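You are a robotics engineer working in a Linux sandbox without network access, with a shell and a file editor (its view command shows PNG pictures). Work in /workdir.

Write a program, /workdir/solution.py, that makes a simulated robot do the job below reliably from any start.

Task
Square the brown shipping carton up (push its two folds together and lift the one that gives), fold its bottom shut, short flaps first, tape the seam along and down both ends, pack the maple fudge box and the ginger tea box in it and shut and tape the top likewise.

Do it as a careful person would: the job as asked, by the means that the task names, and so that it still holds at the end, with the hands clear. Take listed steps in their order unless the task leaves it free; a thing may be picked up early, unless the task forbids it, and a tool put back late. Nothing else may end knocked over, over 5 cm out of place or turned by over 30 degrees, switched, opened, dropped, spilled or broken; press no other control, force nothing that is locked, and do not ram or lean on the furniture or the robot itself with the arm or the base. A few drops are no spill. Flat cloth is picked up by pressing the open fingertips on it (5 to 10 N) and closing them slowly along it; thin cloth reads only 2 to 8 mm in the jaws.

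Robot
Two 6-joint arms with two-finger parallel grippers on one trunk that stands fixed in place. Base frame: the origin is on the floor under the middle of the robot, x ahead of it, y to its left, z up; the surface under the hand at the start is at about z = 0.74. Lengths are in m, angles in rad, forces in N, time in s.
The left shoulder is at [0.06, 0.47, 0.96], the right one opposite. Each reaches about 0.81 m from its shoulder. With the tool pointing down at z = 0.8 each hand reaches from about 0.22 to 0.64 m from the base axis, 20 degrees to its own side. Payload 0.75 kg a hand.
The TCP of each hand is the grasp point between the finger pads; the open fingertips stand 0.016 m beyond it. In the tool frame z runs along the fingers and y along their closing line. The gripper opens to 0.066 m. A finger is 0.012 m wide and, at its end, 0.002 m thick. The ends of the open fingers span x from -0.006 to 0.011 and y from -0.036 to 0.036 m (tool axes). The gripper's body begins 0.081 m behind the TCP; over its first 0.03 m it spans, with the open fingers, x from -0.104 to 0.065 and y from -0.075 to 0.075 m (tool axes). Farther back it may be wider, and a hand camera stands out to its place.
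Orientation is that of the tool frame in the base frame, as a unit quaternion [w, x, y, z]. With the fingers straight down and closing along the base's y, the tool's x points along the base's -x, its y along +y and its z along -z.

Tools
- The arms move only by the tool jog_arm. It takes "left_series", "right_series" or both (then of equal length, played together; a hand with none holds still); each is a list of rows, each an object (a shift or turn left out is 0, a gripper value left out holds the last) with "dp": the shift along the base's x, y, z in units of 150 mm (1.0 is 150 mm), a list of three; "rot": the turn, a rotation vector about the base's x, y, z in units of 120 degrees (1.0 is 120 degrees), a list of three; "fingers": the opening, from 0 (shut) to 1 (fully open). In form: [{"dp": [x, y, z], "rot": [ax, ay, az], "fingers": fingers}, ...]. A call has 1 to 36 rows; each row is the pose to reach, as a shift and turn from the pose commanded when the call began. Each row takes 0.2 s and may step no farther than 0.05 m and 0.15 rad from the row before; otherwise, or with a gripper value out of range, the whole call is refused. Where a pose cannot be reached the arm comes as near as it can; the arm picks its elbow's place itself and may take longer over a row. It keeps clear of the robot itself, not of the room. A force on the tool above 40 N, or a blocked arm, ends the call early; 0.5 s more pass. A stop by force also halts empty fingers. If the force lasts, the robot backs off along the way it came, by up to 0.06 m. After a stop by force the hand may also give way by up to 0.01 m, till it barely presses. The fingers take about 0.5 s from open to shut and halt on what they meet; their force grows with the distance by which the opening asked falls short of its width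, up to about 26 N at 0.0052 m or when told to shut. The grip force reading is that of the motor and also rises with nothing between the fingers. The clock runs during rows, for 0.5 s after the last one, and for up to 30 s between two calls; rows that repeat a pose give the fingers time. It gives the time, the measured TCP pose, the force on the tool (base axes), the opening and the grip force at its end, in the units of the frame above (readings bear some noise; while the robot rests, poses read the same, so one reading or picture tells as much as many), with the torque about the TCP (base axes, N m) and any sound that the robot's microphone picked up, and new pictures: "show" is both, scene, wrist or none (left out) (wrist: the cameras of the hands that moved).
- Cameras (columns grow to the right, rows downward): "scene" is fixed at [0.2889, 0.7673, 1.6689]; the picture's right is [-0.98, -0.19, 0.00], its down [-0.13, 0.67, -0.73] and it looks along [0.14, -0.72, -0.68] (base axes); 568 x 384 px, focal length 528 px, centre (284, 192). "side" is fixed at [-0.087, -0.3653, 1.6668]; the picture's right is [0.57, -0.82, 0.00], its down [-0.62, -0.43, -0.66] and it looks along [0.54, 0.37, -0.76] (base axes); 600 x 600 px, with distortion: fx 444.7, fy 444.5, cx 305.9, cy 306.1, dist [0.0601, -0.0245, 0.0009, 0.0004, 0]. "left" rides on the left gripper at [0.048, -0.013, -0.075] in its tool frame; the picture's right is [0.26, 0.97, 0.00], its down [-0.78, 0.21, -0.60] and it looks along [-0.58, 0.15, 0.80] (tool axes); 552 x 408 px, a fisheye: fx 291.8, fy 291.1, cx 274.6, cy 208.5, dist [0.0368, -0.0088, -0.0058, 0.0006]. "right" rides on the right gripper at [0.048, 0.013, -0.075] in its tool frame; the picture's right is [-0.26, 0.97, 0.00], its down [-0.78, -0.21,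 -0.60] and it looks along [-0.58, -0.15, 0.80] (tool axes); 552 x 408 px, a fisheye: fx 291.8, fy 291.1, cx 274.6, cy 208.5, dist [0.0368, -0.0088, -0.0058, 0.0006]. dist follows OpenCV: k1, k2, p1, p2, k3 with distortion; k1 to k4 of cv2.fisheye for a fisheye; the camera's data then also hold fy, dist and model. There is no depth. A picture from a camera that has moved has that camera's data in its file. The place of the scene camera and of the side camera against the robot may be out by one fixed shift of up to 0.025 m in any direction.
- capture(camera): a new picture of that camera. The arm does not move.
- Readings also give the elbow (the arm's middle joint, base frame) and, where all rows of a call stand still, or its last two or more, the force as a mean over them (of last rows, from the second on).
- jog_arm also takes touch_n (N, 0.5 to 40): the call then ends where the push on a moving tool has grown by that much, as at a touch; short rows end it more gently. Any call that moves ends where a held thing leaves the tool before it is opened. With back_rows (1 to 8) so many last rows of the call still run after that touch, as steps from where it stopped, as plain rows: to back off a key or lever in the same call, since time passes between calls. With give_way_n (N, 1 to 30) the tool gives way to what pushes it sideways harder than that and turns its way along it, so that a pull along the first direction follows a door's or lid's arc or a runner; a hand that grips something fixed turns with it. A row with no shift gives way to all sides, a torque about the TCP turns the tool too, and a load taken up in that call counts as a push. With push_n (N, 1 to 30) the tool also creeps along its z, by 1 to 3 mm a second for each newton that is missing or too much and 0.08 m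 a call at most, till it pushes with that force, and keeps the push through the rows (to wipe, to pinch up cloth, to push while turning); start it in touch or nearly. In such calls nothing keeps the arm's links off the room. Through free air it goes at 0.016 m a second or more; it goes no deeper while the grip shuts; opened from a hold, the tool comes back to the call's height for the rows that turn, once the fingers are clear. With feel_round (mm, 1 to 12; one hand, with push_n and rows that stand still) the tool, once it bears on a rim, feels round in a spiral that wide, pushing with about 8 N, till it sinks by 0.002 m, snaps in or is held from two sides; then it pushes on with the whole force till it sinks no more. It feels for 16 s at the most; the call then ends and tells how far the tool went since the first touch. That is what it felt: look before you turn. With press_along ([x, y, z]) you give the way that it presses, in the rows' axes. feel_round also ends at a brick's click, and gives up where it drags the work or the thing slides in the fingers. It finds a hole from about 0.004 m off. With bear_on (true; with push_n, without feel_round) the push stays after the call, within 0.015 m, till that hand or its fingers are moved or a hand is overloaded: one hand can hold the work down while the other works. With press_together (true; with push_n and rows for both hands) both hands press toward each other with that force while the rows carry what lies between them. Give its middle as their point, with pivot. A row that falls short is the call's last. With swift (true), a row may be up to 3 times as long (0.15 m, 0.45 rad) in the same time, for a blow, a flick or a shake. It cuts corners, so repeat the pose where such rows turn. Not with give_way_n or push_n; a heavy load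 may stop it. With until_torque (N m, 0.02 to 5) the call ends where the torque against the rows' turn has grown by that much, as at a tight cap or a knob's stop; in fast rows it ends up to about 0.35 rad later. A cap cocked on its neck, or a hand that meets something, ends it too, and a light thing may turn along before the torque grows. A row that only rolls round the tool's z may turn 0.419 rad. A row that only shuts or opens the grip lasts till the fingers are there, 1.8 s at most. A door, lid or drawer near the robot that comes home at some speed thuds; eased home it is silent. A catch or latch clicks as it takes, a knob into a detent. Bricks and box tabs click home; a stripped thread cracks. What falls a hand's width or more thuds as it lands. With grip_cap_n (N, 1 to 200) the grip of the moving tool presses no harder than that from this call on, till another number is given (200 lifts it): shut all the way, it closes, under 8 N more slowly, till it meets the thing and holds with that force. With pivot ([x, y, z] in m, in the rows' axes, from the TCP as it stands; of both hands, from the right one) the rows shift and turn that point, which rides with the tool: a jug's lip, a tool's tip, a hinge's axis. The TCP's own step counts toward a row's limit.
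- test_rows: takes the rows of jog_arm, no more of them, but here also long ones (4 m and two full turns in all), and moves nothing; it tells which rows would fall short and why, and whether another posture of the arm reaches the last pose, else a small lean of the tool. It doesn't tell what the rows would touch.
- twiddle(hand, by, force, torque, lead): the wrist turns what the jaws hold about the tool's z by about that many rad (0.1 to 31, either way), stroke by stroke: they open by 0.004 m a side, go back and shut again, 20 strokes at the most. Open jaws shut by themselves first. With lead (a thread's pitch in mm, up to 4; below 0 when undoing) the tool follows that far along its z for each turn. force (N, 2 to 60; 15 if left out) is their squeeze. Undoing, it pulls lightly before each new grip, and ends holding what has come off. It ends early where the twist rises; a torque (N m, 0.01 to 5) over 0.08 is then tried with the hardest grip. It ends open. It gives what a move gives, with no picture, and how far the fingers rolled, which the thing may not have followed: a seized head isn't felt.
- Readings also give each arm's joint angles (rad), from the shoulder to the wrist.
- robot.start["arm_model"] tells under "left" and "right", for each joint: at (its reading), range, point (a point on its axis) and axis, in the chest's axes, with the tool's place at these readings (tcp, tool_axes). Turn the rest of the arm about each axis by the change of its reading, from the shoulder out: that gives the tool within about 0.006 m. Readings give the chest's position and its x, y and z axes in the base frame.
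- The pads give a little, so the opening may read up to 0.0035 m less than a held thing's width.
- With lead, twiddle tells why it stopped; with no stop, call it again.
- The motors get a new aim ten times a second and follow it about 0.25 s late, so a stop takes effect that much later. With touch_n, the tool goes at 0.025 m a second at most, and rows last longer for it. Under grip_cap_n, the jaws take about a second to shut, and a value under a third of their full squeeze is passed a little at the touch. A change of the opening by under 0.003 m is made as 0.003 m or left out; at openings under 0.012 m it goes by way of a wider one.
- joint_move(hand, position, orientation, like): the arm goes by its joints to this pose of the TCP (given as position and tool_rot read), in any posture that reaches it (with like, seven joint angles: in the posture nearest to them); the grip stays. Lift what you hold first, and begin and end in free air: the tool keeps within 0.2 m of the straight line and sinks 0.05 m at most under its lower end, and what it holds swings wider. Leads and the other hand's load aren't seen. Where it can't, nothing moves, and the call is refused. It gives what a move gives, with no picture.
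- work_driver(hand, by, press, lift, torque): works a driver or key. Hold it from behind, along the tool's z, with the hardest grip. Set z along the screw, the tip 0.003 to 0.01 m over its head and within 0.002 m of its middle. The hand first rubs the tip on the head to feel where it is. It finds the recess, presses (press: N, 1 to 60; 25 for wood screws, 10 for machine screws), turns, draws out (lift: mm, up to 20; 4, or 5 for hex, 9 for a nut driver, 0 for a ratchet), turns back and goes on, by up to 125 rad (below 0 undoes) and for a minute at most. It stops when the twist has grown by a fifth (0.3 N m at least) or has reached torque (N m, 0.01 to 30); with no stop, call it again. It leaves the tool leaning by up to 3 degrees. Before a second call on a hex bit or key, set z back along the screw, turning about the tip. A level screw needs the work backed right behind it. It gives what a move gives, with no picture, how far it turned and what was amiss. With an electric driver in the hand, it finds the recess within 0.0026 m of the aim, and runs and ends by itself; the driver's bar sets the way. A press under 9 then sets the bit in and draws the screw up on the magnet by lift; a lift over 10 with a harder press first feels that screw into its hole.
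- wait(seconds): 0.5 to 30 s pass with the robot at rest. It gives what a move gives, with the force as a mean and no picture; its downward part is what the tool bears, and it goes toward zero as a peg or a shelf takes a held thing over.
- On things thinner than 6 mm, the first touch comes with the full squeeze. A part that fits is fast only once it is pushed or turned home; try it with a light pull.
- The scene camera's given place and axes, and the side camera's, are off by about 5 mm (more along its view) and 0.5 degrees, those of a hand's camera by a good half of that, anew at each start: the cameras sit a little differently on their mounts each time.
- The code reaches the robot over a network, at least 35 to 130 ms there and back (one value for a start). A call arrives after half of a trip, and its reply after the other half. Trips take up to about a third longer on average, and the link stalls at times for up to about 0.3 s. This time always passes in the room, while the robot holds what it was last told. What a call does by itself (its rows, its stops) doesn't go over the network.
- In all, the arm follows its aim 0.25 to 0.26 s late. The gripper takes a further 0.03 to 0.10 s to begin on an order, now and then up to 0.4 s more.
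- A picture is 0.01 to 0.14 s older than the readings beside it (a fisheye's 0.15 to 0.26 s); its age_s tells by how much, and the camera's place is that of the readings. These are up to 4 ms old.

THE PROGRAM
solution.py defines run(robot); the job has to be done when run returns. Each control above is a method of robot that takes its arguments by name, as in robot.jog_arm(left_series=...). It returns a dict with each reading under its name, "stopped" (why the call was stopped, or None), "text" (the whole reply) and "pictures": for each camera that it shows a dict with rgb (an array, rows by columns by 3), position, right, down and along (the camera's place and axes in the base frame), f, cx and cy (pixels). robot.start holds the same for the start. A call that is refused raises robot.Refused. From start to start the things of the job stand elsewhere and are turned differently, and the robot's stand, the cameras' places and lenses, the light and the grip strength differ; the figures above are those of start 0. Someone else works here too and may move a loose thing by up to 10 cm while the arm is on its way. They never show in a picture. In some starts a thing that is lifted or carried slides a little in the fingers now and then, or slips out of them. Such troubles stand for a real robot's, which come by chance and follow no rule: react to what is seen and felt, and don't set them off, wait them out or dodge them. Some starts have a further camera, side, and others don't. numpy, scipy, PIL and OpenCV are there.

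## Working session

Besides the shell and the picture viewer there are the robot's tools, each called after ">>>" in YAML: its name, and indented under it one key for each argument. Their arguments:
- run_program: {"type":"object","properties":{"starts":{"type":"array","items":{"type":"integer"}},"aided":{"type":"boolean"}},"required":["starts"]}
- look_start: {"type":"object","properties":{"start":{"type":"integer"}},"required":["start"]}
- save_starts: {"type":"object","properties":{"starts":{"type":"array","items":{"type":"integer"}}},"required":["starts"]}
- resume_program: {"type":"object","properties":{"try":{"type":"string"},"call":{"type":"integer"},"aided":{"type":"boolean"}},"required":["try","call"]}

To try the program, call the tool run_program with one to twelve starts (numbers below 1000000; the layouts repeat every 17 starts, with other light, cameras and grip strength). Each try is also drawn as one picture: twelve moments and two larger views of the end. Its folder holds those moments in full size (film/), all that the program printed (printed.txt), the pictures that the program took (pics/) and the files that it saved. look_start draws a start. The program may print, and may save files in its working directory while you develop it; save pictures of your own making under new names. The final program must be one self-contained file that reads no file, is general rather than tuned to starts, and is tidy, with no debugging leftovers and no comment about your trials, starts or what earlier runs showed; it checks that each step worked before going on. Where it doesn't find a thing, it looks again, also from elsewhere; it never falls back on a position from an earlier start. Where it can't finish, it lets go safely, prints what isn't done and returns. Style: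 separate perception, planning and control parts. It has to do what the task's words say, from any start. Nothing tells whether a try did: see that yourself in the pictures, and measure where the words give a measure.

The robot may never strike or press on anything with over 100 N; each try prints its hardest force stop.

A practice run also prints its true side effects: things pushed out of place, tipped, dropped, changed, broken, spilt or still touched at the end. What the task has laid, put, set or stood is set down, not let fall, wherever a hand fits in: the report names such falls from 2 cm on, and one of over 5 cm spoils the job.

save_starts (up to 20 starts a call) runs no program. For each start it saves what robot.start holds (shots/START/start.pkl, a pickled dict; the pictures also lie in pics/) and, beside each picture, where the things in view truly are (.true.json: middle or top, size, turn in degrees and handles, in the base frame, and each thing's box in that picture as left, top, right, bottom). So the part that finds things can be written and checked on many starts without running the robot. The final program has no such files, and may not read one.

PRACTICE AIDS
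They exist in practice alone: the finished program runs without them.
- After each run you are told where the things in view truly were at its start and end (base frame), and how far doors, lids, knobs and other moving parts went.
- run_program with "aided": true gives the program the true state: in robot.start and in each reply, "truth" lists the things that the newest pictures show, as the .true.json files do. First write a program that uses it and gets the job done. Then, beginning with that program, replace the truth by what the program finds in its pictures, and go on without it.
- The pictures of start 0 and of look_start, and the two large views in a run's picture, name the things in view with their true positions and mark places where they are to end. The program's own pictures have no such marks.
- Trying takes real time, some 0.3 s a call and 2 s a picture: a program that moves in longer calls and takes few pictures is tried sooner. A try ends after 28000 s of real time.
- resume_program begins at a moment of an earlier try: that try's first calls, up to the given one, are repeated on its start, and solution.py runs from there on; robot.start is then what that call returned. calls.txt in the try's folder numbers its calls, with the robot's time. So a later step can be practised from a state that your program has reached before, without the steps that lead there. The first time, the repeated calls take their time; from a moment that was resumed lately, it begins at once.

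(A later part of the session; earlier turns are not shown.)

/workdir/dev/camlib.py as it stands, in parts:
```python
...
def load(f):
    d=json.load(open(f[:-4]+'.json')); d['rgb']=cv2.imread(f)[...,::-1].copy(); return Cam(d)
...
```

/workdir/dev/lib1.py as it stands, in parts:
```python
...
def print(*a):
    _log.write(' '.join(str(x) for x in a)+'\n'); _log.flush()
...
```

```bash
cd /workdir/dev; cat st.py; cat e23.py
```

```text
TZ=.74
def flatv(v): return unit(v*A(1,1,0))
def up(P,d): return (P[0]+d,*P[1:])
def grip(P,g): return (P[0],P[1],g)
def look(b):
    old=b.fresh=set()
    for c in('scene','side'):
        try: b.cap(c)
        except Exception: pass
def move_tray(b,d):
    t=b.T['treat tray']; c=A(*t['centre']); u=cs(t['yaw'],X,Y); v=np.cross(Z,u); e=unit(d)
    k=min(.103/abs(e@u),.133/abs(e@v)); a,bb=k*e@u,k*e@v
    if abs(bb)>.09: p=c+np.clip(a,-.07,.07)*u+.133*np.sign(bb)*v; n=v
    else: p=c+.103*np.sign(a)*u; n=u
    p[2]=.742; R=frame(-Z,n*np.sign(n[1]))
    b.jm('left',*tip(p+.1*Z,R)[:2]); b.go(left=[tip(p+.05*Z,R,g=.4),tip(p+.002*Z,R)],step=.015)
    b.go(left=[tip(p+.002*Z,R,g=0)]*3); b.go(left=tip(p+d+.002*Z,R),step=.01); p=p+d
    b.go(left=[tip(p+.003*Z,R,g=.4)]*2+[tip(p+.15*Z,R)],step=.02)
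def square(b):
    c,u,v,_=cframe(b); c[2]=TZ; u=flatv(u); v=np.cross(Z,u)
    Lf=c-.11*u; H=c+.11*u+.0035*Z; Rf=c+.26*u
    RL=framex(cs(44,u,-Z),-v); RR=framex(cs(50,-u,-Z),-v)
    yl=.0025*np.sign(RL[2,1]); yr=.0075*np.sign(RR[2,1])
    tl=lambda p,g=None:tip(p,RL,yl,g); tr=lambda p,g=None:tip(p,RR,yr,g)
    b.enter('left',[tl(Lf-.015*u+.12*Z),tl(Lf)]); b.enter('right',[tr(Rf+.015*u+.12*Z),tr(Rf),tr(c+.12*Z)])
    b.go(left=tl(Lf-.012*u+.015*Z,0),right=tr(Rf+.012*u+.02*Z,.15),step=.015,settle=2)
    b.go(left=tl(Lf-.012*u+.002*Z),right=tr(Rf+.012*u+.0086*Z),step=.003)
    b.go(left=tl(Lf+.002*Z),right=tr(Rf+.009*Z),step=.003)
    for a,d in((3,30),(5,45),(10,45),(20,36),(45,20),(70,12),(98,10)):
        b.go(left=tl(Lf+d*2e-4*u+.002*Z),right=[tr(H+(.15-x*7e-5)*cs(x,u,Z)-d*u/1e3) for x in([a-12,a] if a>40 else [a])],step=.005); C(b)
        if a-b.angles()['right wall']>22: raise Stop('no give')
    b.go(left=tl(Lf-.015*u+.004*Z),right=tr(H+.141*cs(108,u,Z)-.006*u),step=.004); C(b)
    b.go(left=[tl(Lf-.05*u+.02*Z),tl(Lf-.16*u+.15*Z)],step=.015); C(b)
    H=cframe(b)[0]+.11*u+.0018*Z
    b.go(right=[tr(H+.146*cs(x,u,Z)-.003*u) for x in(118,128,136)],step=.006); C(b)
    b.go(right=[tr(H+r*cs(x,u,Z)) for x,r in((125,.149),(110,.15),(95,.152),(80,.158),(70,.2))],step=.008); look(b); C(b)
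def quarter(b,m,u,m2,ang,off=np.zeros(3),lift=.045,sq=.012):
    """m: carton centre, u: level long axis (left->right), turn by ang about -u, centre goes to m2"""
    f=np.cross(Z,u); P={}
    for h,s in(('left',1),('right',-1)):
        t=rv(u*rad(ang/2))@Z; R=framex(cs(40,s*u,-t),t)
        def pose(k,d,R=R,s=s):
            Q=rv(-u*rad(ang*k)); return tip(m+(m2-m)*k+lift*Z*np.sin(np.pi*k)+Q@(off-s*u*(.1135+d)),Q@R,g=1,x=.008)
        P[h]=[up(pose(0,.05),.12*Z),pose(0,.03),pose(0,.005),pose(0,-sq)]+[up(pose(k,-sq),.012*Z) for k in np.linspace(0,1,7)]+[pose(1,-sq),pose(1,.01),pose(1,.04),up(pose(1,.06),.12*Z)]
        b.enter(h,P[h])
    S=lambda i,j:{h:P[h][i:j] for h in P}
    b.go(**S(1,3),step=.02,settle=2); b.go(**S(3,4),step=.004); C(b)
    b.go(**S(4,8),step=.008); C(b); b.cap('scene'); b.go(**S(8,11),step=.008); C(b); b.go(**S(11,13),step=.004); C(b); b.go(**S(13,15),step=.02); look(b); C(b)
def centre(b): o,u,w,n=cframe(b); return (o+A(*b.T['back wall']['centre']))/2,flatv(u)
def drag(b,goal):
    for i in range(3):
        c,u,v,_=cframe(b); c[2]=TZ; u=flatv(u); C(b)
        if norm(c-goal)<.012 and abs(u[0])<.04: return
        P=lambda c,u,z,g=1:tip(c+.06*u+(.012+z)*Z,framex(cs(65,-u,-Z),-u),g=g,x=-.004)
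        b.enter('right',[P(c,u,.07),P(goal,-Y,0)]); b.go(right=P(c,u,.01),step=.015,settle=1); b.go(right=P(c,u,-.005),step=.004)
        b.go(right=P(goal,-Y,-.005),step=.008,astep=.04); b.go(right=P(goal,-Y,.07),step=.02)
def stand_up(b,m2):
    m,u=centre(b); w=np.cross(Z,u); e=A(*b.T['back bottom flap']['pivot'])-.06*w+.05*u; R=framex(cs(20,w,-u),u)
    yaw=np.arctan2(w[1],w[0]); hh=(e[2]-TZ)/2
    def P(k,g=None,z=.004):
        a=rad(90*k); Q=Rz(-yaw*k)@rv(-u*a); c=m+(m2-m)*k; c[2]=TZ+z+hh*np.cos(a)+.1255*np.sin(a); return c+Q@(e-m),Q@R,g
    path=[P(k) for k in np.linspace(1/6,1,9)]; R0=rv(-u*rad(15))@R; pre=(e-.06*R0[:,2],R0,.7)
    b.enter('right',[up(pre,.05*Z)]+path); b.go(right=[pre]*2,settle=2); b.go(right=(e,R0),step=.01); b.go(right=[(e,R0,0)]*3); C(b)
    b.go(right=path[:5],step=.01); C(b); b.go(right=path[5:]+[P(1,z=-.001)],step=.01); C(b)
    b.go(right=[P(1,.5,0)]*2+[up(P(1),.05*Z),up(P(1),.06*Z-.15*Y)],step=.015); look(b); C(b)
def upright(b):
    o,u,w,n=cframe(b); m=(o+A(*b.T['back wall']['centre']))/2; u=flatv(u); return m,u,np.cross(Z,u)
def onflap(m,d,half,hz,a,r,side,tq):
    """point on the outer face of the flap hinged at m+half*d, and the force it gives"""
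    n=cs(a-90,Z,-d); return m+hz*Z+half*d+r*cs(a,Z,-d)+.002*n+side,n*tq/r*np.clip(a/50,0,1)
def touch(pF,R,g=0,y=0):
    """pose whose fingertip corner nearest to the surface lies on it"""
    p,F=pF; n=R.T@F; n=n/max(norm(n),1e-9) ; return tip(p,R,y=y-.002*np.tanh(5*n[1]),g=g,x=-.005*np.tanh(5*n[0]),F=F)
def free(P): return (*P[:3],np.zeros(3))
def shut(b):
    m,u,f=upright(b)
    RL=framex(cs(45,cs(25,u,f),-Z),-cs(115,u,f)); RH=framex(cs(75,-u,-Z),-f); RR=framex(cs(50,-u,-Z),-f)
    yr=.034*np.sign(RH[:,1]@u)
    Ls=lambda a:touch(onflap(m,-u,.112,.047,a,.058-.012*max(a,0)/90,.018*f,.13),RL)
    Rs=lambda a:touch(onflap(m,u,.112,.047,a,.058+.008*max(a,0)/90,.018*f,.13),RH,1,yr)
    hold=tip(m+.018*f+.0226*u+(.0488-.018-.002)*Z,RH,yr,1,x=0,F=3.5*Z-u)
    Lf=lambda a:touch(onflap(m,-f,.0765,.0505,a,.06,-.04*u,.42),RL)
    Rb=lambda a:touch(onflap(m,f,.0765,.0505,a,.06,.03*u,.42),RR)
    b.enter('left',[up(Ls(-20),.05*Z),Ls(0),Ls(90),Lf(-20),Lf(90)]); b.enter('right',[up(Rs(-20),.05*Z),Rs(0),hold,Rb(-20),Rb(90)])
    b.go(left=[up(Ls(-20),.05*Z)]*2+[Ls(-20)],right=[up(Rs(-20),.05*Z)]*2+[Rs(-20)],step=.015,settle=2)
    for L in([0,15,30,45],[60,75,88]): b.go(left=[Ls(a) for a in L],right=[Rs(a) for a in L],step=.007); C(b)
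    b.go(left=Ls(93),right=hold,step=.004,settle=1); C(b)
    b.go(left=[free(up(Ls(93),.02*Z-.01*u)),free(up(Ls(93),.11*Z-.03*u))],step=.015); C(b); b.cap('scene'); print('calls',b.n)
    longs(b)
def turn(P,c,w): Q=rv(w); return (c+Q@(P[0]-c),Q@P[1],*P[2:])
def longs(b,m2=A(.41,-.075,0),az=-4):
    m,u,f=upright(b); H=m+.0505*Z-.0765*f; R=framex(cs(25,u,-Z),-Z); RR=framex(cs(50,-u,-Z),-f)
    Lf=lambda a,g=None,d=0:turn((H+.058*Z-.094*u-d*R[:,2],R,g),H,-np.cross(f,Z)*rad(a))
    Rb=lambda a:touch(onflap(m,f,.0765,.0505,a,.06,-.02*u,.42),RR)
    yaw=rad(az)-np.arctan2(u[1],u[0]); mv=lambda P,k:up(turn(P,m,Z*yaw*k),k*(m2-m)*A(1,1,0))
    b.enter('left',[Lf(0,.4,.07),Lf(0),Lf(80)]+[mv(Lf(55),k) for k in(0,.5,1)]); b.go(left=[Lf(0,.4,.05)]*2,settle=1); b.go(left=[Lf(0)]+[Lf(0,0)]*3,step=.012); C(b)
    for L in([15,30,45],[60,70,80]): b.go(left=[Lf(a) for a in L],step=.007); C(b)
    b.cap('scene'); hold=b.R.aim+(1,)
    b.go(right=[free(up(hold,.03*Z)),free(up(hold,.13*Z+.02*u)),up(Rb(-20),.05*Z),Rb(-20)],step=.015,settle=1); C(b)
    for L in([0,15,30,45],[60,75,89]): b.go(right=[Rb(a) for a in L],step=.007); C(b)
    b.wait(8); b.cap('scene'); C(b)
    b.go(left=[Lf(65),Lf(55)],right=[free(Rb(a)) for a in(65,40)]+[free(up(Rb(40),.06*Z)),up(free(Rb(40)),.08*Z-.2*Y)],step=.015)
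    b.go(left=[mv(Lf(55),k) for k in np.linspace(0,1,7)]+[mv(P,1) for P in(Lf(45),Lf(45,.3),Lf(45,.3),Lf(45,.3,.06))]+[up(mv(Lf(45,.3,.06),1),.05*Z)],step=.01); look(b); C(b); print('calls',b.n)
GW=4.5; COM=A(.02,-.005,0); ROLLER=A(.1415,-.0505,0); GP=A(-.055,-.017,.004); GR=framex(cs(90,X,-Z),-X)
def gun_at(c,d,lean,F=np.zeros(3)):
    gx=-cs(lean,Z,d); gy=-cs(lean,d,-Z); G=np.c_[gx,gy,np.cross(gx,gy)]; return c+G@(GP-ROLLER),G@GR,0,np.r_[F-GW*Z,np.cross(G@(ROLLER-GP),F)+np.cross(G@(COM-GP),-GW*Z)]
def Gs(b):
    p,R=b.R.pose; G=R@GR.T; g=b.T['red tape gun']
    J=jac('right',b.R.q); Jp=lambda r:J[:3]+np.cross(J[3:].T,G@(r-GP)).T; sg=A(.25,.8,.84,.15,.5,.04); F=np.linalg.lstsq(Jp(ROLLER).T/sg[:,None],(b.R.tau+GW*Jp(COM)[2])/sg,rcond=None)[0]
    print('    G F',np.round(F,1),'t6 %.2f g%.1f'%(b.R.tau[5],1e3*b.R.gap),'roller',mm(p+G@(ROLLER-GP)),'slip',mm(G.T@(A(*g['centre'])-p+G@GP)) if 'red tape gun' in b.fresh else '?',{k:v for k,v in b.T.items() if 'tape' in k and 'gun' not in k} or '')
def take_gun(b,then):
    g=b.T['red tape gun']; c=A(*g['centre']); G=Rz(rad(g['yaw'])); P=(c+G@GP,G@GR,0,0*Z); e=c+G@A(0,-.05,-.029)
    path=[turn(P,e,G[:,0]*rad(a))[:3]+(-2*Z,) for a in(20,40,62)]+[up(turn(P,e,G[:,0]*rad(85)),.08*Z)[:3]+(-5*Z,),gun_at(A(c[0]+.03,c[1]+.05,.85),-G[:,0],20)]
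    b.enter('right',[up(P,.09*Z),P]+path+then); b.go(right=[grip(up(P,.05*Z),.8)]*2,settle=2); b.go(right=[grip(P,.8)]+[P]*4,step=.012); Gs(b)
    b.go(right=path[:4],step=.012,astep=.07); look(b); Gs(b); b.go(right=path[4:]+then[:1]); look(b); Gs(b)
def via(az,pitch,waz=20): R=framex(cs(pitch,cs(az,X,Y),-Z),Z); return SH['right']+.27*cs(waz,X,Y)+.29*Z+.2*R[:,2],R,0
VIA=[via(55,15,5),via(20,27),via(0,15,40)]
def spin(b,m2,ang):
    m,u,f=upright(b); P={}
    for h,s in(('left',-1),('right',1)):
        def pose(k,d,s=s):
            Q=Rz(rad(ang*k)); R=framex(cs(50,-s*cs(60+30*k,X,-Y),-Z),Z)
            return tip(m+(m2-m)*k+Q@(s*.085*u+s*(.0815+d)*f)+.04*Z,R,g=0,x=0,F=0*Z)
        P[h]=[up(pose(0,.03),.1*Z),pose(0,.02)]+[pose(k,0) for k in np.linspace(0,1,7)]+[pose(1,.02),up(pose(1,.03),.1*Z)]; b.enter(h,P[h])
    S=lambda i,j:{h:P[h][i:j] for h in P}
    b.go(**S(0,2),step=.02,settle=1); b.go(**S(2,9),step=.008); b.go(**S(9,11)); look(b); C(b)
def tape(b):
    m,u,f=upright(b); d=-u; E=m+.0523*Z-.114*d; g0=b.T['red tape gun']; GP[0]=-.055
    def W(x,z,lean=0,F=0*Z,ph=0): P=gun_at(E+x*d+z*Z,d,lean,F); return (P[0],P[1]@Rz(rad(ph)),*P[2:])
    take_gun(b,[up(W(-.035,.03),-.2*Y),W(-.035,-.03),W(0,.012),W(.2,.012,25),W(.24,-.05,55)])
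    R=framex(cs(50,-d,-Z),-Z); Lp=lambda z,g,F:tip(m+(.0523+z)*Z+.075*d,R,g=g,x=.005,F=F*Z)
    b.enter('left',[Lp(.1,1,0),Lp(0,1,0)]); b.go(left=[Lp(.07,1,0)]*2,settle=1)
    b.go(left=[Lp(.045,1,0),Lp(.02,1,8),Lp(.008,.8,11),Lp(0.001,.45,13)],step=.006); look(b); C(b); m,u,f=upright(b); d=-u; E=m+.0523*Z-.114*d; print(mm(E))
    b.go(right=[W(-.03,.03,0),W(-.025,-.045,-3)],step=.015,settle=2); Gs(b); print('calls',b.n); P=b.L.aim+(None,)
    b.go(right=[W(-.012,-.045,-3,-3*d),W(-.012,-.045,-3,-6*d,22)],left=[P+(13*Z,),P+(13*Z+3*d,)],step=.003,astep=.05); Gs(b); b.cap('scene')
    b.go(right=W(-.012,-.002,-3,-6*d,22),step=.004); Gs(b)
    b.go(right=[W(-.012,-.002,-3,-3*d,2),W(-.012,.016,-3,-3*d)],left=P+(13*Z,),step=.003,astep=.05); Gs(b); GP[0]-=.004
    b.go(right=[W(.006,.012,0,6*Z),W(.1,.012,3,7*Z)],step=.005); Gs(b)
    b.go(left=[free(P),up(P,.04*Z),up(P,.04*Z),up(P,.05*Z+.2*f)],step=.015); C(b); print('calls',b.n)
    R=framex(cs(45,cs(20,-f,u),-Z),Z); Lq=lambda z,F,H=0:tip(m+(.0523+z)*Z-.03*d+.04*f,R,g=1,x=-.005,F=F*Z-H*d)
    b.go(right=W(.21,.012,30,7*Z),step=.008); Gs(b)
    b.enter('left',[up(Lq(.05,0),.12*f),Lq(0,0)]); b.go(left=[Lq(.05,0),Lq(.015,0)],settle=1); b.go(left=[Lq(0,0),Lq(0,10)],step=.004); print('calls',b.n)
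    b.go(right=[W(.222,.012,40,7*Z),W(.238,.012,45,6*Z),W(.24,-.004,62,d)],step=.004); Gs(b)
    b.go(right=[W(.24,-.004,62,2*d),W(.24,-.004,62,6*d,-18)],left=Lq(0,10,2),astep=.05); Gs(b)
    b.go(right=W(.24,-.047,58,6*d,-20),step=.004); Gs(b); b.cap('scene'); print('calls',b.n)
    b.go(right=[W(.243,-.047,55)],left=Lq(0,10),astep=.05)
    for x,z,a in((.26,-.05,20),(.29,-.05,0),(.31,-.05,0),(.31,-.02,0),(.31,.01,0)):
        r=b.go(right=[W(x,z,a)]*3,step=.015); Gs(b)
        if 'snap' in r['text']: break
    b.go(right=[W(.29,.05,10),up(W(.1,.07,10),-.3*Y)],step=.015); b.go(left=[Lq(0,0),Lq(.05,0),up(Lq(.05,0),.1*f)])
    GP[0]-=.004; put_gun(b,A(*g0['centre']),g0['yaw']); look(b); C(b); print('calls',b.n)
def put_gun(b,c,yaw):
    G=Rz(rad(yaw)); P=(c+G@GP,G@GR,0,0*Z); e=c+G@A(0,-.05,-.029)
    path=[up(turn(P,e,G[:,0]*rad(a)),z*Z)[:3]+(-w*Z,) for a,z,w in((0,0,0),(20,0,2),(40,0,2),(62,.003,3),(70,.03,5),(85,.08,5))]+[gun_at(A(c[0]+.03,c[1]+.05,.85),-G[:,0],20)]
    b.go(right=path[:4:-1]); b.go(right=path[4::-1],step=.01,astep=.07); Gs(b)
    b.go(right=[grip(P,.8)]*3+[grip(up(P,.12*Z),.8)],step=.02)
def turn_over(b,m2):
    m,u,f=upright(b); g=m+.002*Z; P={}
    for h,s in(('left',1),('right',-1)):
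        def pose(c,pitch,roll,d=0,F=7,s=s):
            R=rv(u*s*rad(pitch))@rv(-f*rad(roll))@framex(-s*f,Z); return tip(c+s*(.0783+d)*f,R,g=1,x=.005*np.cos(rad(roll))*min(1,pitch/15),F=F*s*f)
        t=A(g[0],g[1],.95); e=A(m2[0],m2[1],TZ+.0503)
        P[h]=[pose(g+.1*Z,0,0,.03,0),pose(g,0,0,.015,0),pose(g,0,0,0,0),pose(g,0,0),pose(g+.03*Z,0,0),pose(t,0,0),pose(t,0,90),pose(t,0,180),pose(e+.06*Z,0,180),pose(e-.002*Z,20,180),pose(e,20,180,0,0),pose(e,20,180,.02,0),pose(e+.18*Z,30,180,.04,0)]
        b.enter(h,P[h])
    S=lambda i,j:{h:P[h][i:j] for h in P}
    b.go(**S(0,2),step=.02,settle=2); b.go(**S(2,4),step=.005); C(b); b.quiet=False
    b.go(**S(4,6),step=.01); C(b); b.go(**S(6,7)); b.cap('scene'); C(b); b.go(**S(7,8)); C(b); b.go(**S(8,9),step=.01); C(b); b.quiet=True; b.go(**S(9,10),step=.005); C(b); b.go(**S(10,11)); b.go(**S(11,13),step=.02); look(b); C(b); print('calls',b.n)
def upright(b,az=None):
    o,u,w,n=cframe(b); m=(o+A(*b.T['back wall']['centre']))/2; u=flatv(u)
    if u@cs(-45,X,Y)<0: u=-u
    return m,u,np.cross(Z,u)
def swing(b,m2,az=-90):
    m,u,f=upright(b); R=framex(-Z,-u); P=(m-.0765*f+.12*Z,R); yaw=rad(az)-np.arctan2(u[1],u[0]); mv=lambda P,k:up(turn(P,m,Z*yaw*k),k*(m2-m)*A(1,1,0))
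    path=[mv(P,k) for k in np.linspace(0,1,7)]; b.enter('right',[up(P,.08*Z)]+path); b.go(right=[grip(up(P,.04*Z),.6)]*2,settle=1); b.go(right=[P]+[grip(P,0)]*4,step=.012)
    b.go(right=path+[grip(path[-1],.5)]*3+[up(path[-1],.05*Z)],step=.012); b.go(right=up(path[-1],.07*Z-.2*Y)); look(b); C(b); print('calls',b.n)
def pack(b,name,s):
    t=b.T[name]; print(t); c=A(*t['centre']); a=cs(t['yaw'],X,Y); m,u,f=upright(b); hh=t['size'][2]
    if a@cs(-45,X,Y)<0: a=-a
    P=(c+(hh/2+.002)*Z,framex(-Z,-a)); foot=A(m[0],m[1],TZ+.007)+s*.033*f; Q=turn((foot+(hh+.002)*Z,framex(-Z,-u)),foot-s*.025*f,s*u*rad(8))
    b.enter('left',[up(P,.09*Z),P,up(P,.2*Z),up(Q,.2*Z),Q]); b.go(left=[grip(up(P,.04*Z),1)]*2,settle=2); b.cap('left'); b.go(left=P,step=.012,settle=1); b.go(left=[grip(P,0)]*6,grip_cap_n=10); b.show('left')
    b.go(left=[up(P,.2*Z),up(Q,.2*Z),up(Q,.08*Z)],step=.02,settle=1); b.cap('left'); b.show('left'); print(b.T[name]['centre'])
    for z in(.02,.01,.003): b.go(left=up(Q,z*Z),step=.008); b.show('left'); C(b); print(b.T[name]['foot_top_z'])
    b.cap('scene'); g=(b.L.gap+.01)/.066; b.go(left=[grip(up(Q,.003*Z),g)]*3+[up(Q,.15*Z)],step=.015,grip_cap_n=200); b.cap('left'); C(b); print(b.T[name],b.n)
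def main(robot):
    b=Bot(robot,OFF[4],('052_start4',197)); b.quiet=True
    shut(b); b.quiet=True; tape(b)
```

```bash
cd /workdir/dev; cat camlib.py; cat id3.py; cat id4.py; cat last.sh mk.sh mont.py; diff <(sed -n '/^def tape/,/^def put_gun/p' st.py) tape_ok.py | head -60
```

```text
import numpy as np, cv2, json
class Cam:
    def __init__(s,d):
        s.p=np.array(d['position'],float); R=np.c_[d['right'],d['down'],d['along']]; u,_,vt=np.linalg.svd(R); s.R=u@vt
        s.f=d['f']; s.fy=d.get('fy',d['f']); s.cx=d['cx']; s.cy=d['cy']; s.k=d.get('dist'); s.model=d.get('model'); s.rgb=d.get('rgb')
    def proj(s,P):
        c=(np.asarray(P,float)-s.p)@s.R; x,y,z=c[...,0],c[...,1],c[...,2]; k=s.k
        if s.model=='fisheye':
            r=np.hypot(x,y)+1e-12; t=np.arctan2(r,z); t2=t*t; td=t*(1+t2*(k[0]+t2*(k[1]+t2*(k[2]+t2*k[3])))); a,b=x/r*td,y/r*td
        else:
            a,b=x/z,y/z
            if k is not None:
                r2=a*a+b*b; g=1+r2*(k[0]+r2*(k[1]+r2*k[4])); a,b=a*g+2*k[2]*a*b+k[3]*(r2+2*a*a),b*g+k[2]*(r2+2*b*b)+2*k[3]*a*b
        return np.stack([s.f*a+s.cx,s.fy*b+s.cy],-1)
    def ray(s,uv):
        uv=np.asarray(uv,float).reshape(-1,1,2); K=np.array([[s.f,0,s.cx],[0,s.fy,s.cy],[0,0,1]])
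        if s.model=='fisheye': n=cv2.fisheye.undistortPoints(uv,K,np.array(s.k,float))
        else: n=cv2.undistortPoints(uv,K,None if s.k is None else np.array(s.k,float))
        n=np.c_[n.reshape(-1,2),np.ones(len(uv))]@s.R.T; return n/np.linalg.norm(n,axis=1,keepdims=True)
    def onz(s,uv,z): d=s.ray(uv); return s.p+d*((z-s.p[2])/d[:,2:])
def load(f):
    d=json.load(open(f[:-4]+'.json')); d['rgb']=cv2.imread(f)[...,::-1].copy(); return Cam(d)
def ortho(c,o,u,v,w,h,res):
    a,b=np.meshgrid(np.arange(w)*res,np.arange(h)*res); P=np.array(o)+a[...,None]*np.array(u)+b[...,None]*np.array(v)
    m=c.proj(P).astype(np.float32); return cv2.remap(c.rgb,m[...,0],m[...,1],cv2.INTER_CUBIC)
def grid(im,step):
    im=im.copy(); o=im.copy()
    o[::step]=(0,255,255); o[:,::step]=(0,255,255); o[::step*5]=(0,0,255); o[:,::step*5]=(0,0,255); return cv2.addWeighted(im,0.6,o,0.4,0)
def save(n,im): cv2.imwrite('/workdir/v/'+n+'.png',im[...,::-1])
exec(open('lib0.py').read().replace("_log=open('log.txt','w')","import sys;_log=sys.stdout"))
from camlib import *
import copy
from scipy.optimize import least_squares
runs=('010_start16','010_start13','010_start4'); DD=[pickle.load(open(f'../runs/{r}/id.pkl','rb')) for r in runs]
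def flat(T):
    a=A(*T['left wall']['centre']); b=A(*T['back wall']['pivot']); u=b-a; u[2]=0; u=unit(u); v=A(-u[1],u[0],0); o=(a-0.075*u+b-0.37*u)/2; o[2]=0.74
    P=lambda x,y:o+x*u+y*v+min(.0122,.007+x*.035)*Z; S=[(P(.15,-.04),P(.15,.04),u,0)]
    for s in(1,-1):
        S+=[(P(.15,s*.058),P(.15,s*.115),u,0),(P(.01,s*.047),P(.14,s*.047),v,0),(P(.16,s*.0505),P(.36,s*.0505),v,0)]
        S+=[(P(.16,s*.1255),P(.36,s*.1255),s*v,1),(P(.01,s*.122),P(.14,s*.122),s*v,1),(P(.367,s*.055),P(.367,s*.12),u,1),(P(.003,s*.055),P(.003,s*.12),-u,1)]
    X=[];N=[];K=[]
    for a,b,n,k in S:
        for t in np.linspace(0,1,int(np.linalg.norm(b-a)/.008)): X.append(a+(b-a)*t);N.append(n);K.append(k)
    return np.array(X),np.array(N),np.array(K)
def moved(c,x): d=copy.copy(c); d.p=c.p+x[:3]; d.R=rv(x[3:])@c.R; return d
def samp(g,uv): sh=uv.shape[:-1]; uv=uv.reshape(sh[0],-1,2).astype(np.float32); return cv2.remap(g,uv[...,0],uv[...,1],cv2.INTER_LINEAR,borderMode=cv2.BORDER_REPLICATE).reshape(sh)
def resp(g,uv,n,K):
    a,m,b=samp(g,uv-2.5*n),samp(g,uv),samp(g,uv+2.5*n); return np.where(K==0,np.minimum(a,b)-m,(samp(g,uv+n)-samp(g,uv-n))*.4)
def fit(c,X,N,K):
    g0=np.log(c.rgb.astype(np.float32).mean(2)+10); g=cv2.GaussianBlur(g0,(0,0),1.0); rng=np.random.default_rng(0)
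    ok=cv2.dilate(cv2.erode((g0<np.log(80)).astype(np.uint8),np.ones((7,7))),np.ones((17,17))).astype(np.float32)
    def geo(d):
        uv=d.proj(X); t=d.proj(X+np.cross(N,Z)*.002)-uv; n=np.c_[-t[:,1],t[:,0]]; n/=np.linalg.norm(n,axis=1,keepdims=True); n*=np.sign(((d.proj(X+N*.002)-uv)*n).sum(1))[:,None]; return uv,n
    best=(-1,None); sh=np.stack(np.meshgrid(np.arange(-36,37,2),np.arange(-36,37,2)),-1).reshape(-1,1,2); ax=unit(X.mean(0)-c.p)
    for a in np.arange(-7,7.1,1):
      for dz in(-.02,-.01,0,.01,.02):
        uv,n=geo(moved(c,np.r_[ax*dz,ax*rad(a)])); sc=np.clip(resp(g,uv+sh,n,K),0,.03).mean(1); i=sc.argmax()
        if sc[i]>best[0]: best=(sc[i],uv+sh[i])
    x=least_squares(lambda x:np.r_[(moved(c,x).proj(X)-best[1]).ravel(),x[:3]*2000],np.zeros(6)).x
    for w in(8,6,4,3,2):
        uv,n=geo(moved(c,x)); o=np.arange(-w,w+.1,.25); r=resp(g,uv+o[:,None,None]*n,n,K); tg=uv+o[r.argmax(0)][:,None]*n
        m=(r.max(0)>.012)&(samp(ok,tg[:,None])[:,0]<.5)&(tg>3).all(1)&(tg<A(*g.shape[::-1])-3).all(1); wt=np.where(K==0,1,.4)*m
        s=least_squares(lambda x:((moved(c,x).proj(X)-tg)*n).sum(1)*wt,x,loss='cauchy',f_scale=w/6,x_scale=.01); x=s.x
    return x,m.mean(),np.median(abs(s.fun[m]))
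if __name__=='__main__':
  OUT=[]
  for (D,S,F,T),run in zip(DD,runs):
    X,N,K=flat(T); print(run)
    for h,r,pic in S:
        c=Cam(pic); x,m,e=fit(c,X,N,K); p,R=A(*r[h+'_position']),q2R(r[h+'_tool_rot']); dp=rv(x[3:])@(p-c.p)+c.p+x[:3]-p
        print(h[0],'tcp',mm(dp),'intool',mm(R.T@dp),'rot tool',deg(R.T@x[3:]).round(1),f'{m:.2f} {e:.2f}',ii(deg(A(*r[h+'_joint angles'])[[0,1,3,4,5,6]]))); OUT.append((run,h,r,pic,x))
  pickle.dump(OUT,open('id3.pkl','wb'))
from id3 import *
OUT=pickle.load(open('id3.pkl','rb'))
def fk(h,q):
    s=1 if h=='right' else -1; B=Rz(s*q[0]); R=B@Ry(q[1]+q[3])@Rz(s*q[4])@Ry(q[5])@Rz(s*q[6])
    return SH[h]+B@(Ry(q[1])@A(.06,0,.3)+Ry(q[1]+q[3])@A(0,0,.3))+.1997*R[:,2],R
J=[0,1,3,4,5,6]
G={}
for run,h,r,pic,x in OUT:
    X,N,K=flat(DD[runs.index(run)][3]); c=Cam(pic); p,R=A(*r[h+'_position']),q2R(r[h+'_tool_rot']); X=X[::6]; uv=moved(c,x).proj(X)
    G.setdefault((run,h),[]).append((c,p,R,ik(h,p,R)[0],X,uv))
def model(h,c,p,R,q,x,k):
    s=1 if h=='right' else -1; rdir=A(np.cos(s*q[0]),np.sin(s*q[0]),0)
    a=0.06*np.cos(q[1])+0.3*np.sin(q[1]); f=0.3*np.sin(q[1]+q[3]); M=np.cross(R[:,2],-Z); F=Rz(s*q[0])@Ry(q[1]+q[3]); t=.2*R[:,2]@rdir
    d=np.zeros(7); d[J]=x[:6]; d[1]+=k[0]*(1.5*a+f+.3*t); d[3]+=k[1]*(f+.3*t); d[4]+=k[2]*s*M@F[:,2]; d[5]+=k[3]*M@(F@Rz(s*q[4]))[:,1]
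    p2,R2=fk(h,q+d); p2=p2+x[12:15]; e=copy.copy(c); e.p=p2+R2@(R.T@(c.p-p)+x[6:9]); e.R=R2@rv(x[9:12])@R.T@c.R; return e,p2-p
for name,sb,sm,sk in(('M1',1e-5,.002,1e-6),('M1 free mount',1e-5,.02,1e-6),('M2 base',.02,.002,1e-6),('M3 grav',1e-5,.002,.05)):
    sig=np.r_[[.04]*6,[sm]*3,[.004]*3,[sb]*3]; keys=list(G)
    def res1(key,x,k): return np.r_[np.concatenate([(model(key[1],*g[:4],x,k)[0].proj(g[4])-g[5]).ravel() for g in G[key]])/2,x/sig]
    k=np.zeros(4); xs=[least_squares(lambda x:res1(key,x,k),np.zeros(15),x_scale=sig).x for key in keys]
    if sk>1e-3:
        s=least_squares(lambda y:np.concatenate([res1(key,y[15*i:15*i+15],y[-4:]) for i,key in enumerate(keys)]+[y[-4:]/sk]),np.r_[np.concatenate(xs),k],x_scale=np.r_[np.tile(sig,6),[sk]*4],max_nfev=6); xs=s.x[:-4].reshape(6,15); k=s.x[-4:]
    print(name,k)
    for key,x in zip(keys,xs): print(key[0][9:],key[1][0],'rms px %.2f'%(2*res1(key,x,k)[:-15].std()),deg(x[:6]).round(1),mm(x[6:9]),deg(x[9:12]).round(1),mm(x[12:]),'tcp',mm(np.mean([model(key[1],*g[:4],x,k)[1] for g in G[key]],0)))
#!/bin/bash
# last.sh [n pics for montage] [cols] [width]
cd /workdir/runs; d=$(ls -d */ | tail -1); ln -sfn /workdir/runs/$d /workdir/L; echo $d $(date +%T); ls $d/pics/*.png 2>/dev/null | tail -14 | xargs -r -n1 basename | sed 's/.png//' | tr '\n' ' '; echo; cut -c1-220 $d/log.txt
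[ -n "$1" ] && python3 /workdir/dev/mont.py a ${2:-3} ${3:-480} $(ls $d/pics/*.png | tail -$1); true
#!/bin/bash
cd /workdir/dev; cat "$@" > ../solution.py; python3 -m py_compile ../solution.py && echo built
#!/usr/bin/env python3
# mont.py out cols width files...   (file may be name:x0,y0,x1,y1)
import sys,os
from PIL import Image,ImageDraw
out,cols,w=sys.argv[1],int(sys.argv[2]),int(sys.argv[3]); ims=[]
for f in sys.argv[4:]:
    n,_,c=f.partition(':'); im=Image.open(n).convert('RGB')
    if c: im=im.crop(tuple(map(int,c.split(','))))
    im=im.resize((w,int(im.height*w/im.width)),Image.LANCZOS); d=ImageDraw.Draw(im); t=os.path.basename(n)[:-4]
    d.rectangle((0,0,6*len(t)+4,12),fill='black'); d.text((2,0),t,fill='yellow'); ims.append(im)
rows=[ims[i:i+cols] for i in range(0,len(ims),cols)]
W=Image.new('RGB',(w*cols,sum(max(i.height for i in r) for r in rows))); y=0
for r in rows:
    for k,i in enumerate(r): W.paste(i,(k*w,y))
    y+=max(i.height for i in r)
W.save('/workdir/v/'+out+'.png')
1,2c1,3
< def tape(b):
<     m,u,f=upright(b); d=-u; E=m+.0523*Z-.114*d; g0=b.T['red tape gun']; GP[0]=-.055
---
> def main(robot):
>     b=Bot(robot,OFF[4],('043_start4',107)); b.quiet=True
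>     m,u,f=upright(b); d=-u; E=m+.0523*Z-.114*d
4,10c5,7
<     take_gun(b,[up(W(-.035,.03),-.2*Y),W(-.035,-.03),W(0,.012),W(.2,.012,25),W(.24,-.05,55)])
<     R=framex(cs(50,-d,-Z),-Z); Lp=lambda z,g,F:tip(m+(.0523+z)*Z+.075*d,R,g=g,x=.005,F=F*Z)
<     b.enter('left',[Lp(.1,1,0),Lp(0,1,0)]); b.go(left=[Lp(.07,1,0)]*2,settle=1)
<     b.go(left=[Lp(.045,1,0),Lp(.02,1,8),Lp(.008,.8,11),Lp(0.001,.45,13)],step=.006); look(b); C(b); m,u,f=upright(b); d=-u; E=m+.0523*Z-.114*d; print(mm(E))
<     b.go(right=[W(-.03,.03,0),W(-.025,-.045,-3)],step=.015,settle=2); Gs(b); print('calls',b.n); P=b.L.aim+(None,)
<     b.go(right=[W(-.012,-.045,-3,-3*d),W(-.012,-.045,-3,-6*d,22)],left=[P+(13*Z,),P+(13*Z+3*d,)],step=.003,astep=.05); Gs(b); b.cap('scene')
<     b.go(right=W(-.012,-.002,-3,-6*d,22),step=.004); Gs(b)
---
>     P=b.L.aim+(None,)
>     b.go(right=[W(-.025,-.048,-3),W(-.012,-.048,-3,-3*d),W(-.012,-.048,-3,-6*d,22)],left=[P+(13*Z,)]*2+[P+(13*Z+3*d,)],step=.003,astep=.05); Gs(b); C(b)
>     b.go(right=W(-.012,-.002,-3,-6*d,22),step=.004); Gs(b); C(b)
13c10
<     b.go(left=[free(P),up(P,.04*Z),up(P,.04*Z),up(P,.05*Z+.2*f)],step=.015); C(b); print('calls',b.n)
---
>     b.go(left=[free(P),up(P,.04*Z),up(P,.04*Z),up(P,.05*Z+.2*f)],step=.015); b.cap('scene'); C(b); print('calls',b.n)
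15,22c12,19
<     b.go(right=W(.21,.012,30,7*Z),step=.008); Gs(b)
<     b.enter('left',[up(Lq(.05,0),.12*f),Lq(0,0)]); b.go(left=[Lq(.05,0),Lq(.015,0)],settle=1); b.go(left=[Lq(0,0),Lq(0,10)],step=.004); print('calls',b.n)
<     b.go(right=[W(.222,.012,40,7*Z),W(.238,.012,45,6*Z),W(.24,-.004,62,d)],step=.004); Gs(b)
<     b.go(right=[W(.24,-.004,62,2*d),W(.24,-.004,62,6*d,-18)],left=Lq(0,10,2),astep=.05); Gs(b)
<     b.go(right=W(.24,-.047,58,6*d,-20),step=.004); Gs(b); b.cap('scene'); print('calls',b.n)
<     b.go(right=[W(.243,-.047,55)],left=Lq(0,10),astep=.05)
<     for x,z,a in((.26,-.05,20),(.29,-.05,0),(.31,-.05,0),(.31,-.02,0),(.31,.01,0)):
<         r=b.go(right=[W(x,z,a)]*3,step=.015); Gs(b)
---
>     b.go(right=W(.21,.012,30,7*Z),step=.008); Gs(b); b.cap('scene')
>     b.enter('left',[(A(.63,.06,.97),framex(cs(45,cs(-55,X,Y),-Z),Z)),Lq(0,0)]); b.wait(); b.cap('left'); b.go(left=[Lq(.05,0),Lq(.015,0)],settle=1); b.go(left=[Lq(0,0),Lq(0,10)],step=.004); print('calls',b.n)
>     b.go(right=[W(.222,.012,40,7*Z),W(.238,.012,45,6*Z),W(.24,-.004,65,d)],step=.004); Gs(b)
>     b.go(right=[W(.24,-.004,65,2*d),W(.24,-.004,65,6*d,-17)],left=Lq(0,10,2),astep=.05); Gs(b)
>     b.go(right=W(.24,-.05,65,6*d,-17),step=.004); Gs(b); b.cap('scene'); z=-.05; print('calls',b.n)
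>     b.go(right=[W(.243,z,60)],left=Lq(0,10),astep=.05)
>     for x,z,a in((.25,-.07,45),(.26,-.08,35),(.29,-.08,20),(.3,-.05,0)):
>         r=b.go(right=W(x,z,a),step=.015); Gs(b)
24,26c21,22
<     b.go(right=[W(.29,.05,10),up(W(.1,.07,10),-.3*Y)],step=.015); b.go(left=[Lq(0,0),Lq(.05,0),up(Lq(.05,0),.1*f)])
<     GP[0]-=.004; put_gun(b,A(*g0['centre']),g0['yaw']); look(b); C(b); print('calls',b.n)
< def put_gun(b,c,yaw):
---
>     b.go(right=[W(.28,-.03,30),W(.28,.05,30),up(W(.1,.05,10),-.3*Y)],step=.015); b.go(left=[Lq(0,0),Lq(.05,0),up(Lq(.05,0),.1*f)])
>     GP[0]-=.004; put_gun(b,A(.457,-.556,.769),-12); look(b); C(b); print('calls',b.n,b.T['red tape gun'])
```

```bash
cd /workdir; ls shots/4 shots/4/pics; python -c "
import json
t=json.load(open('shots/4/pics/000_scene.true.json'))
for x in (t if isinstance(t,list) else t.get('things',t)): print(x)
" | cut -c1-330; ls runs | tail -5; du -sh runs
```

```text
shots/4:
pics
start.pkl

shots/4/pics:
000_left.json
000_left.png
000_left.true.json
000_right.json
000_right.png
000_right.true.json
000_scene.json
000_scene.png
000_scene.true.json
000_side.json
000_side.png
000_side.true.json
{'name': 'brown shipping carton', 'centre': [0.447, -0.125, 0.742], 'size': [0.22, 0.101, 0.004], 'yaw': -91.0, 'tilt': 0, 'foot_top_z': [0.74, 0.743], 'box': [229, 222, 297, 261]}
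{'name': 'maple fudge box', 'centre': [0.535, 0.16, 0.78], 'size': [0.135, 0.048, 0.072], 'yaw': -136.0, 'tilt': 0, 'foot_top_z': [0.744, 0.816], 'box': [138, 256, 180, 291]}
{'name': 'brown shipping carton inside', 'top': [0.403, -0.124, 0.818], 'size': [0.208, 0.138], 'yaw': -91.0}
{'name': 'ginger tea box', 'centre': [0.454, 0.244, 0.779], 'size': [0.125, 0.052, 0.07], 'yaw': -136.0, 'tilt': 0, 'foot_top_z': [0.744, 0.814], 'box': [137, 296, 181, 336]}
{'name': 'treat tray', 'centre': [0.492, 0.204, 0.745], 'size': [0.21, 0.27, 0.011], 'yaw': -136.0, 'tilt': 0, 'foot_top_z': [0.74, 0.751], 'box': [122, 250, 216, 360]}
{'name': 'brown shipping carton back bottom flap', 'centre': [0.355, -0.273, 0.751], 'handles': [[0.324, -0.308, 0.751]], 'moves': 'turns', 'axis': [-0.03, -1.0, 0.0], 'pivot': [0.393, -0.274, 0.751], 'now': 0.0, 'shut_open': [90.0, 0.0], 'box': [296, 176, 364, 236]}
{'name': 'brown shipping carton front bottom flap', 'centre': [0.359, -0.123, 0.742], 'handles': [[0.33, -0.087, 0.742]], 'moves': 'turns', 'axis': [0.03, 1.0, 0.0], 'pivot': [0.397, -0.124, 0.742], 'now': 0.0, 'shut_open': [90.0, 0.0], 'box': [262, 222, 333, 276]}
{'name': 'brown shipping carton left bottom flap', 'centre': [0.363, -0.088, 0.748], 'handles': [[0.333, -0.111, 0.749]], 'moves': 'turns', 'axis': [-0.03, -1.0, 0.03], 'pivot': [0.402, -0.089, 0.748], 'now': 0.0, 'shut_open': [90.0, 0.0], 'box': [259, 222, 317, 274]}
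{'name': 'brown shipping carton right bottom flap', 'centre': [0.358, -0.308, 0.744], 'handles': [[0.329, -0.283, 0.744]], 'moves': 'turns', 'axis': [0.03, 1.0, -0.03], 'pivot': [0.396, -0.309, 0.744], 'now': -0.0, 'shut_open': [90.0, 0.0]}
{'name': 'brown shipping carton back wall', 'centre': [0.444, -0.275, 0.751], 'moves': 'turns', 'axis': [-1.0, 0.03, 0.0], 'pivot': [0.441, -0.385, 0.749], 'now': 178.0, 'shut_open': [90.0, 0.0], 'box': [266, 160, 342, 223]}
{'name': 'brown shipping carton left wall', 'centre': [0.448, -0.09, 0.748], 'moves': 'turns', 'axis': [-1.0, 0.03, 0.0], 'pivot': [0.446, -0.165, 0.749], 'now': 2.0, 'shut_open': [90.0, 0.0], 'box': [230, 205, 294, 260]}
{'name': 'brown shipping carton right wall', 'centre': [0.443, -0.311, 0.744], 'moves': 'turns', 'axis': [-1.0, 0.03, 0.0], 'pivot': [0.445, -0.235, 0.743], 'now': 2.0, 'shut_open': [90.0, 0.0]}
{'name': 'brown shipping carton left top flap', 'centre': [0.533, -0.092, 0.748], 'handles': [[0.563, -0.093, 0.748]], 'moves': 'turns', 'axis': [0.03, 1.0, -0.03], 'pivot': [0.495, -0.091, 0.748], 'now': 0.0, 'shut_open': [90.0, 0.0], 'box': [225, 193, 267, 240]}
{'name': 'brown shipping carton back top flap', 'centre': [0.532, -0.277, 0.751], 'handles': [[0.562, -0.278, 0.751]], 'moves': 'turns', 'axis': [0.03, 1.0, 0.0], 'pivot': [0.494, -0.276, 0.751], 'now': 0.0, 'shut_open': [90.0, 0.0], 'box': [246, 150, 313, 204]}
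{'name': 'brown shipping carton front top flap', 'centre': [0.536, -0.128, 0.742], 'handles': [[0.566, -0.128, 0.742]], 'moves': 'turns', 'axis': [-0.03, -1.0, 0.0], 'pivot': [0.498, -0.127, 0.742], 'now': 0.0, 'shut_open': [90.0, 0.0]}
{'name': 'brown shipping carton right top flap', 'centre': [0.528, -0.312, 0.744], 'handles': [[0.557, -0.313, 0.744]], 'moves': 'turns', 'axis': [-0.03, -1.0, 0.03], 'pivot': [0.489, -0.311, 0.744], 'now': -0.0, 'shut_open': [90.0, 0.0]}
049_start4
050_start4
051_start4
052_start4
053_start4
513M	runs
```

```bash
cd /workdir; python dev/mont.py a 4 400 shots/{4,3,9}/pics/000_{scene,side,left,right}.png; python - <<'E'
import json,glob
for n in range(17):
    T={}
    for f in glob.glob(f'/workdir/shots/{n}/pics/*.true.json'):
        t=json.load(open(f))
        for x in (t if isinstance(t,list) else t['things']): T[x['name']]=x
    s=json.load(open(f'/workdir/shots/{n}/pics/000_scene.json'))
    print(n,*[(k[:4],*T[k]['centre'][:2],int(T[k]['yaw'])) if k in T else None for k in('brown shipping carton','treat tray','red tape gun')],[ (T[k]['centre'][:2],T[k]['yaw']) for k in T if 'leaf' in k],[round(v,2) for v in s['position']],int(s['f']))
E
```

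```text
0 ('brow', 0.501, -0.223, -74) None ('red ', 0.493, -0.568, -5) [] [0.29, 0.77, 1.67] 527
1 ('brow', 0.511, -0.21, -94) ('trea', 0.515, 0.125, 132) None [] [0.25, -0.76, 1.43] 484
2 ('brow', 0.528, -0.19, -91) ('trea', 0.453, 0.082, 0) None [] [0.32, -0.78, 1.44] 488
3 ('brow', 0.32, -0.175, -90) ('trea', 0.371, 0.132, 122) ('red ', 0.36, -0.57, 0) [([0.66, -0.25], -90.0)] [0.98, 0.13, 1.35] 526
4 ('brow', 0.447, -0.125, -91) ('trea', 0.492, 0.204, -136) None [] [-0.1, 0.57, 1.86] 527
5 ('brow', 0.472, -0.147, -69) None ('red ', 0.509, -0.546, -24) [] [-0.32, 0.73, 1.91] 527
6 ('brow', 0.309, -0.077, -67) ('trea', 0.335, 0.209, 8) ('red ', 0.338, -0.449, -1) [([0.681, -0.116], -100.0)] [1.04, 0.51, 1.7] 527
7 None None None [] [-0.18, 0.45, 1.69] 411
8 None None None [] [-0.18, -1.18, 1.96] 527
9 ('brow', 0.344, -0.11, -79) ('trea', 0.375, 0.219, -80) ('red ', 0.409, -0.439, -7) [] [0.16, -0.6, 1.51] 461
10 ('brow', 0.43, -0.226, -114) None ('red ', 0.434, -0.577, 4) [([0.744, -0.366], -92.0)] [-0.11, 0.67, 1.64] 507
11 ('brow', 0.426, -0.159, -79) ('trea', 0.525, 0.148, 36) None [] [0.07, 0.42, 1.56] 527
12 ('brow', 0.316, -0.072, -73) ('trea', 0.481, 0.251, 21) None [] [-0.15, 0.43, 1.57] 527
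13 None None None [] [0.26, -0.7, 1.43] 454
14 ('brow', 0.47, -0.025, -90) ('trea', 0.5, 0.276, 108) ('red ', 0.51, -0.419, 0) [] [0.17, -0.71, 1.81] 527
15 ('brow', 0.356, -0.097, -87) ('trea', 0.478, 0.179, 87) None [] [0.26, -0.74, 1.48] 468
16 ('brow', 0.444, -0.032, -85) None None [] [-0.04, 0.88, 2.0] 503
```

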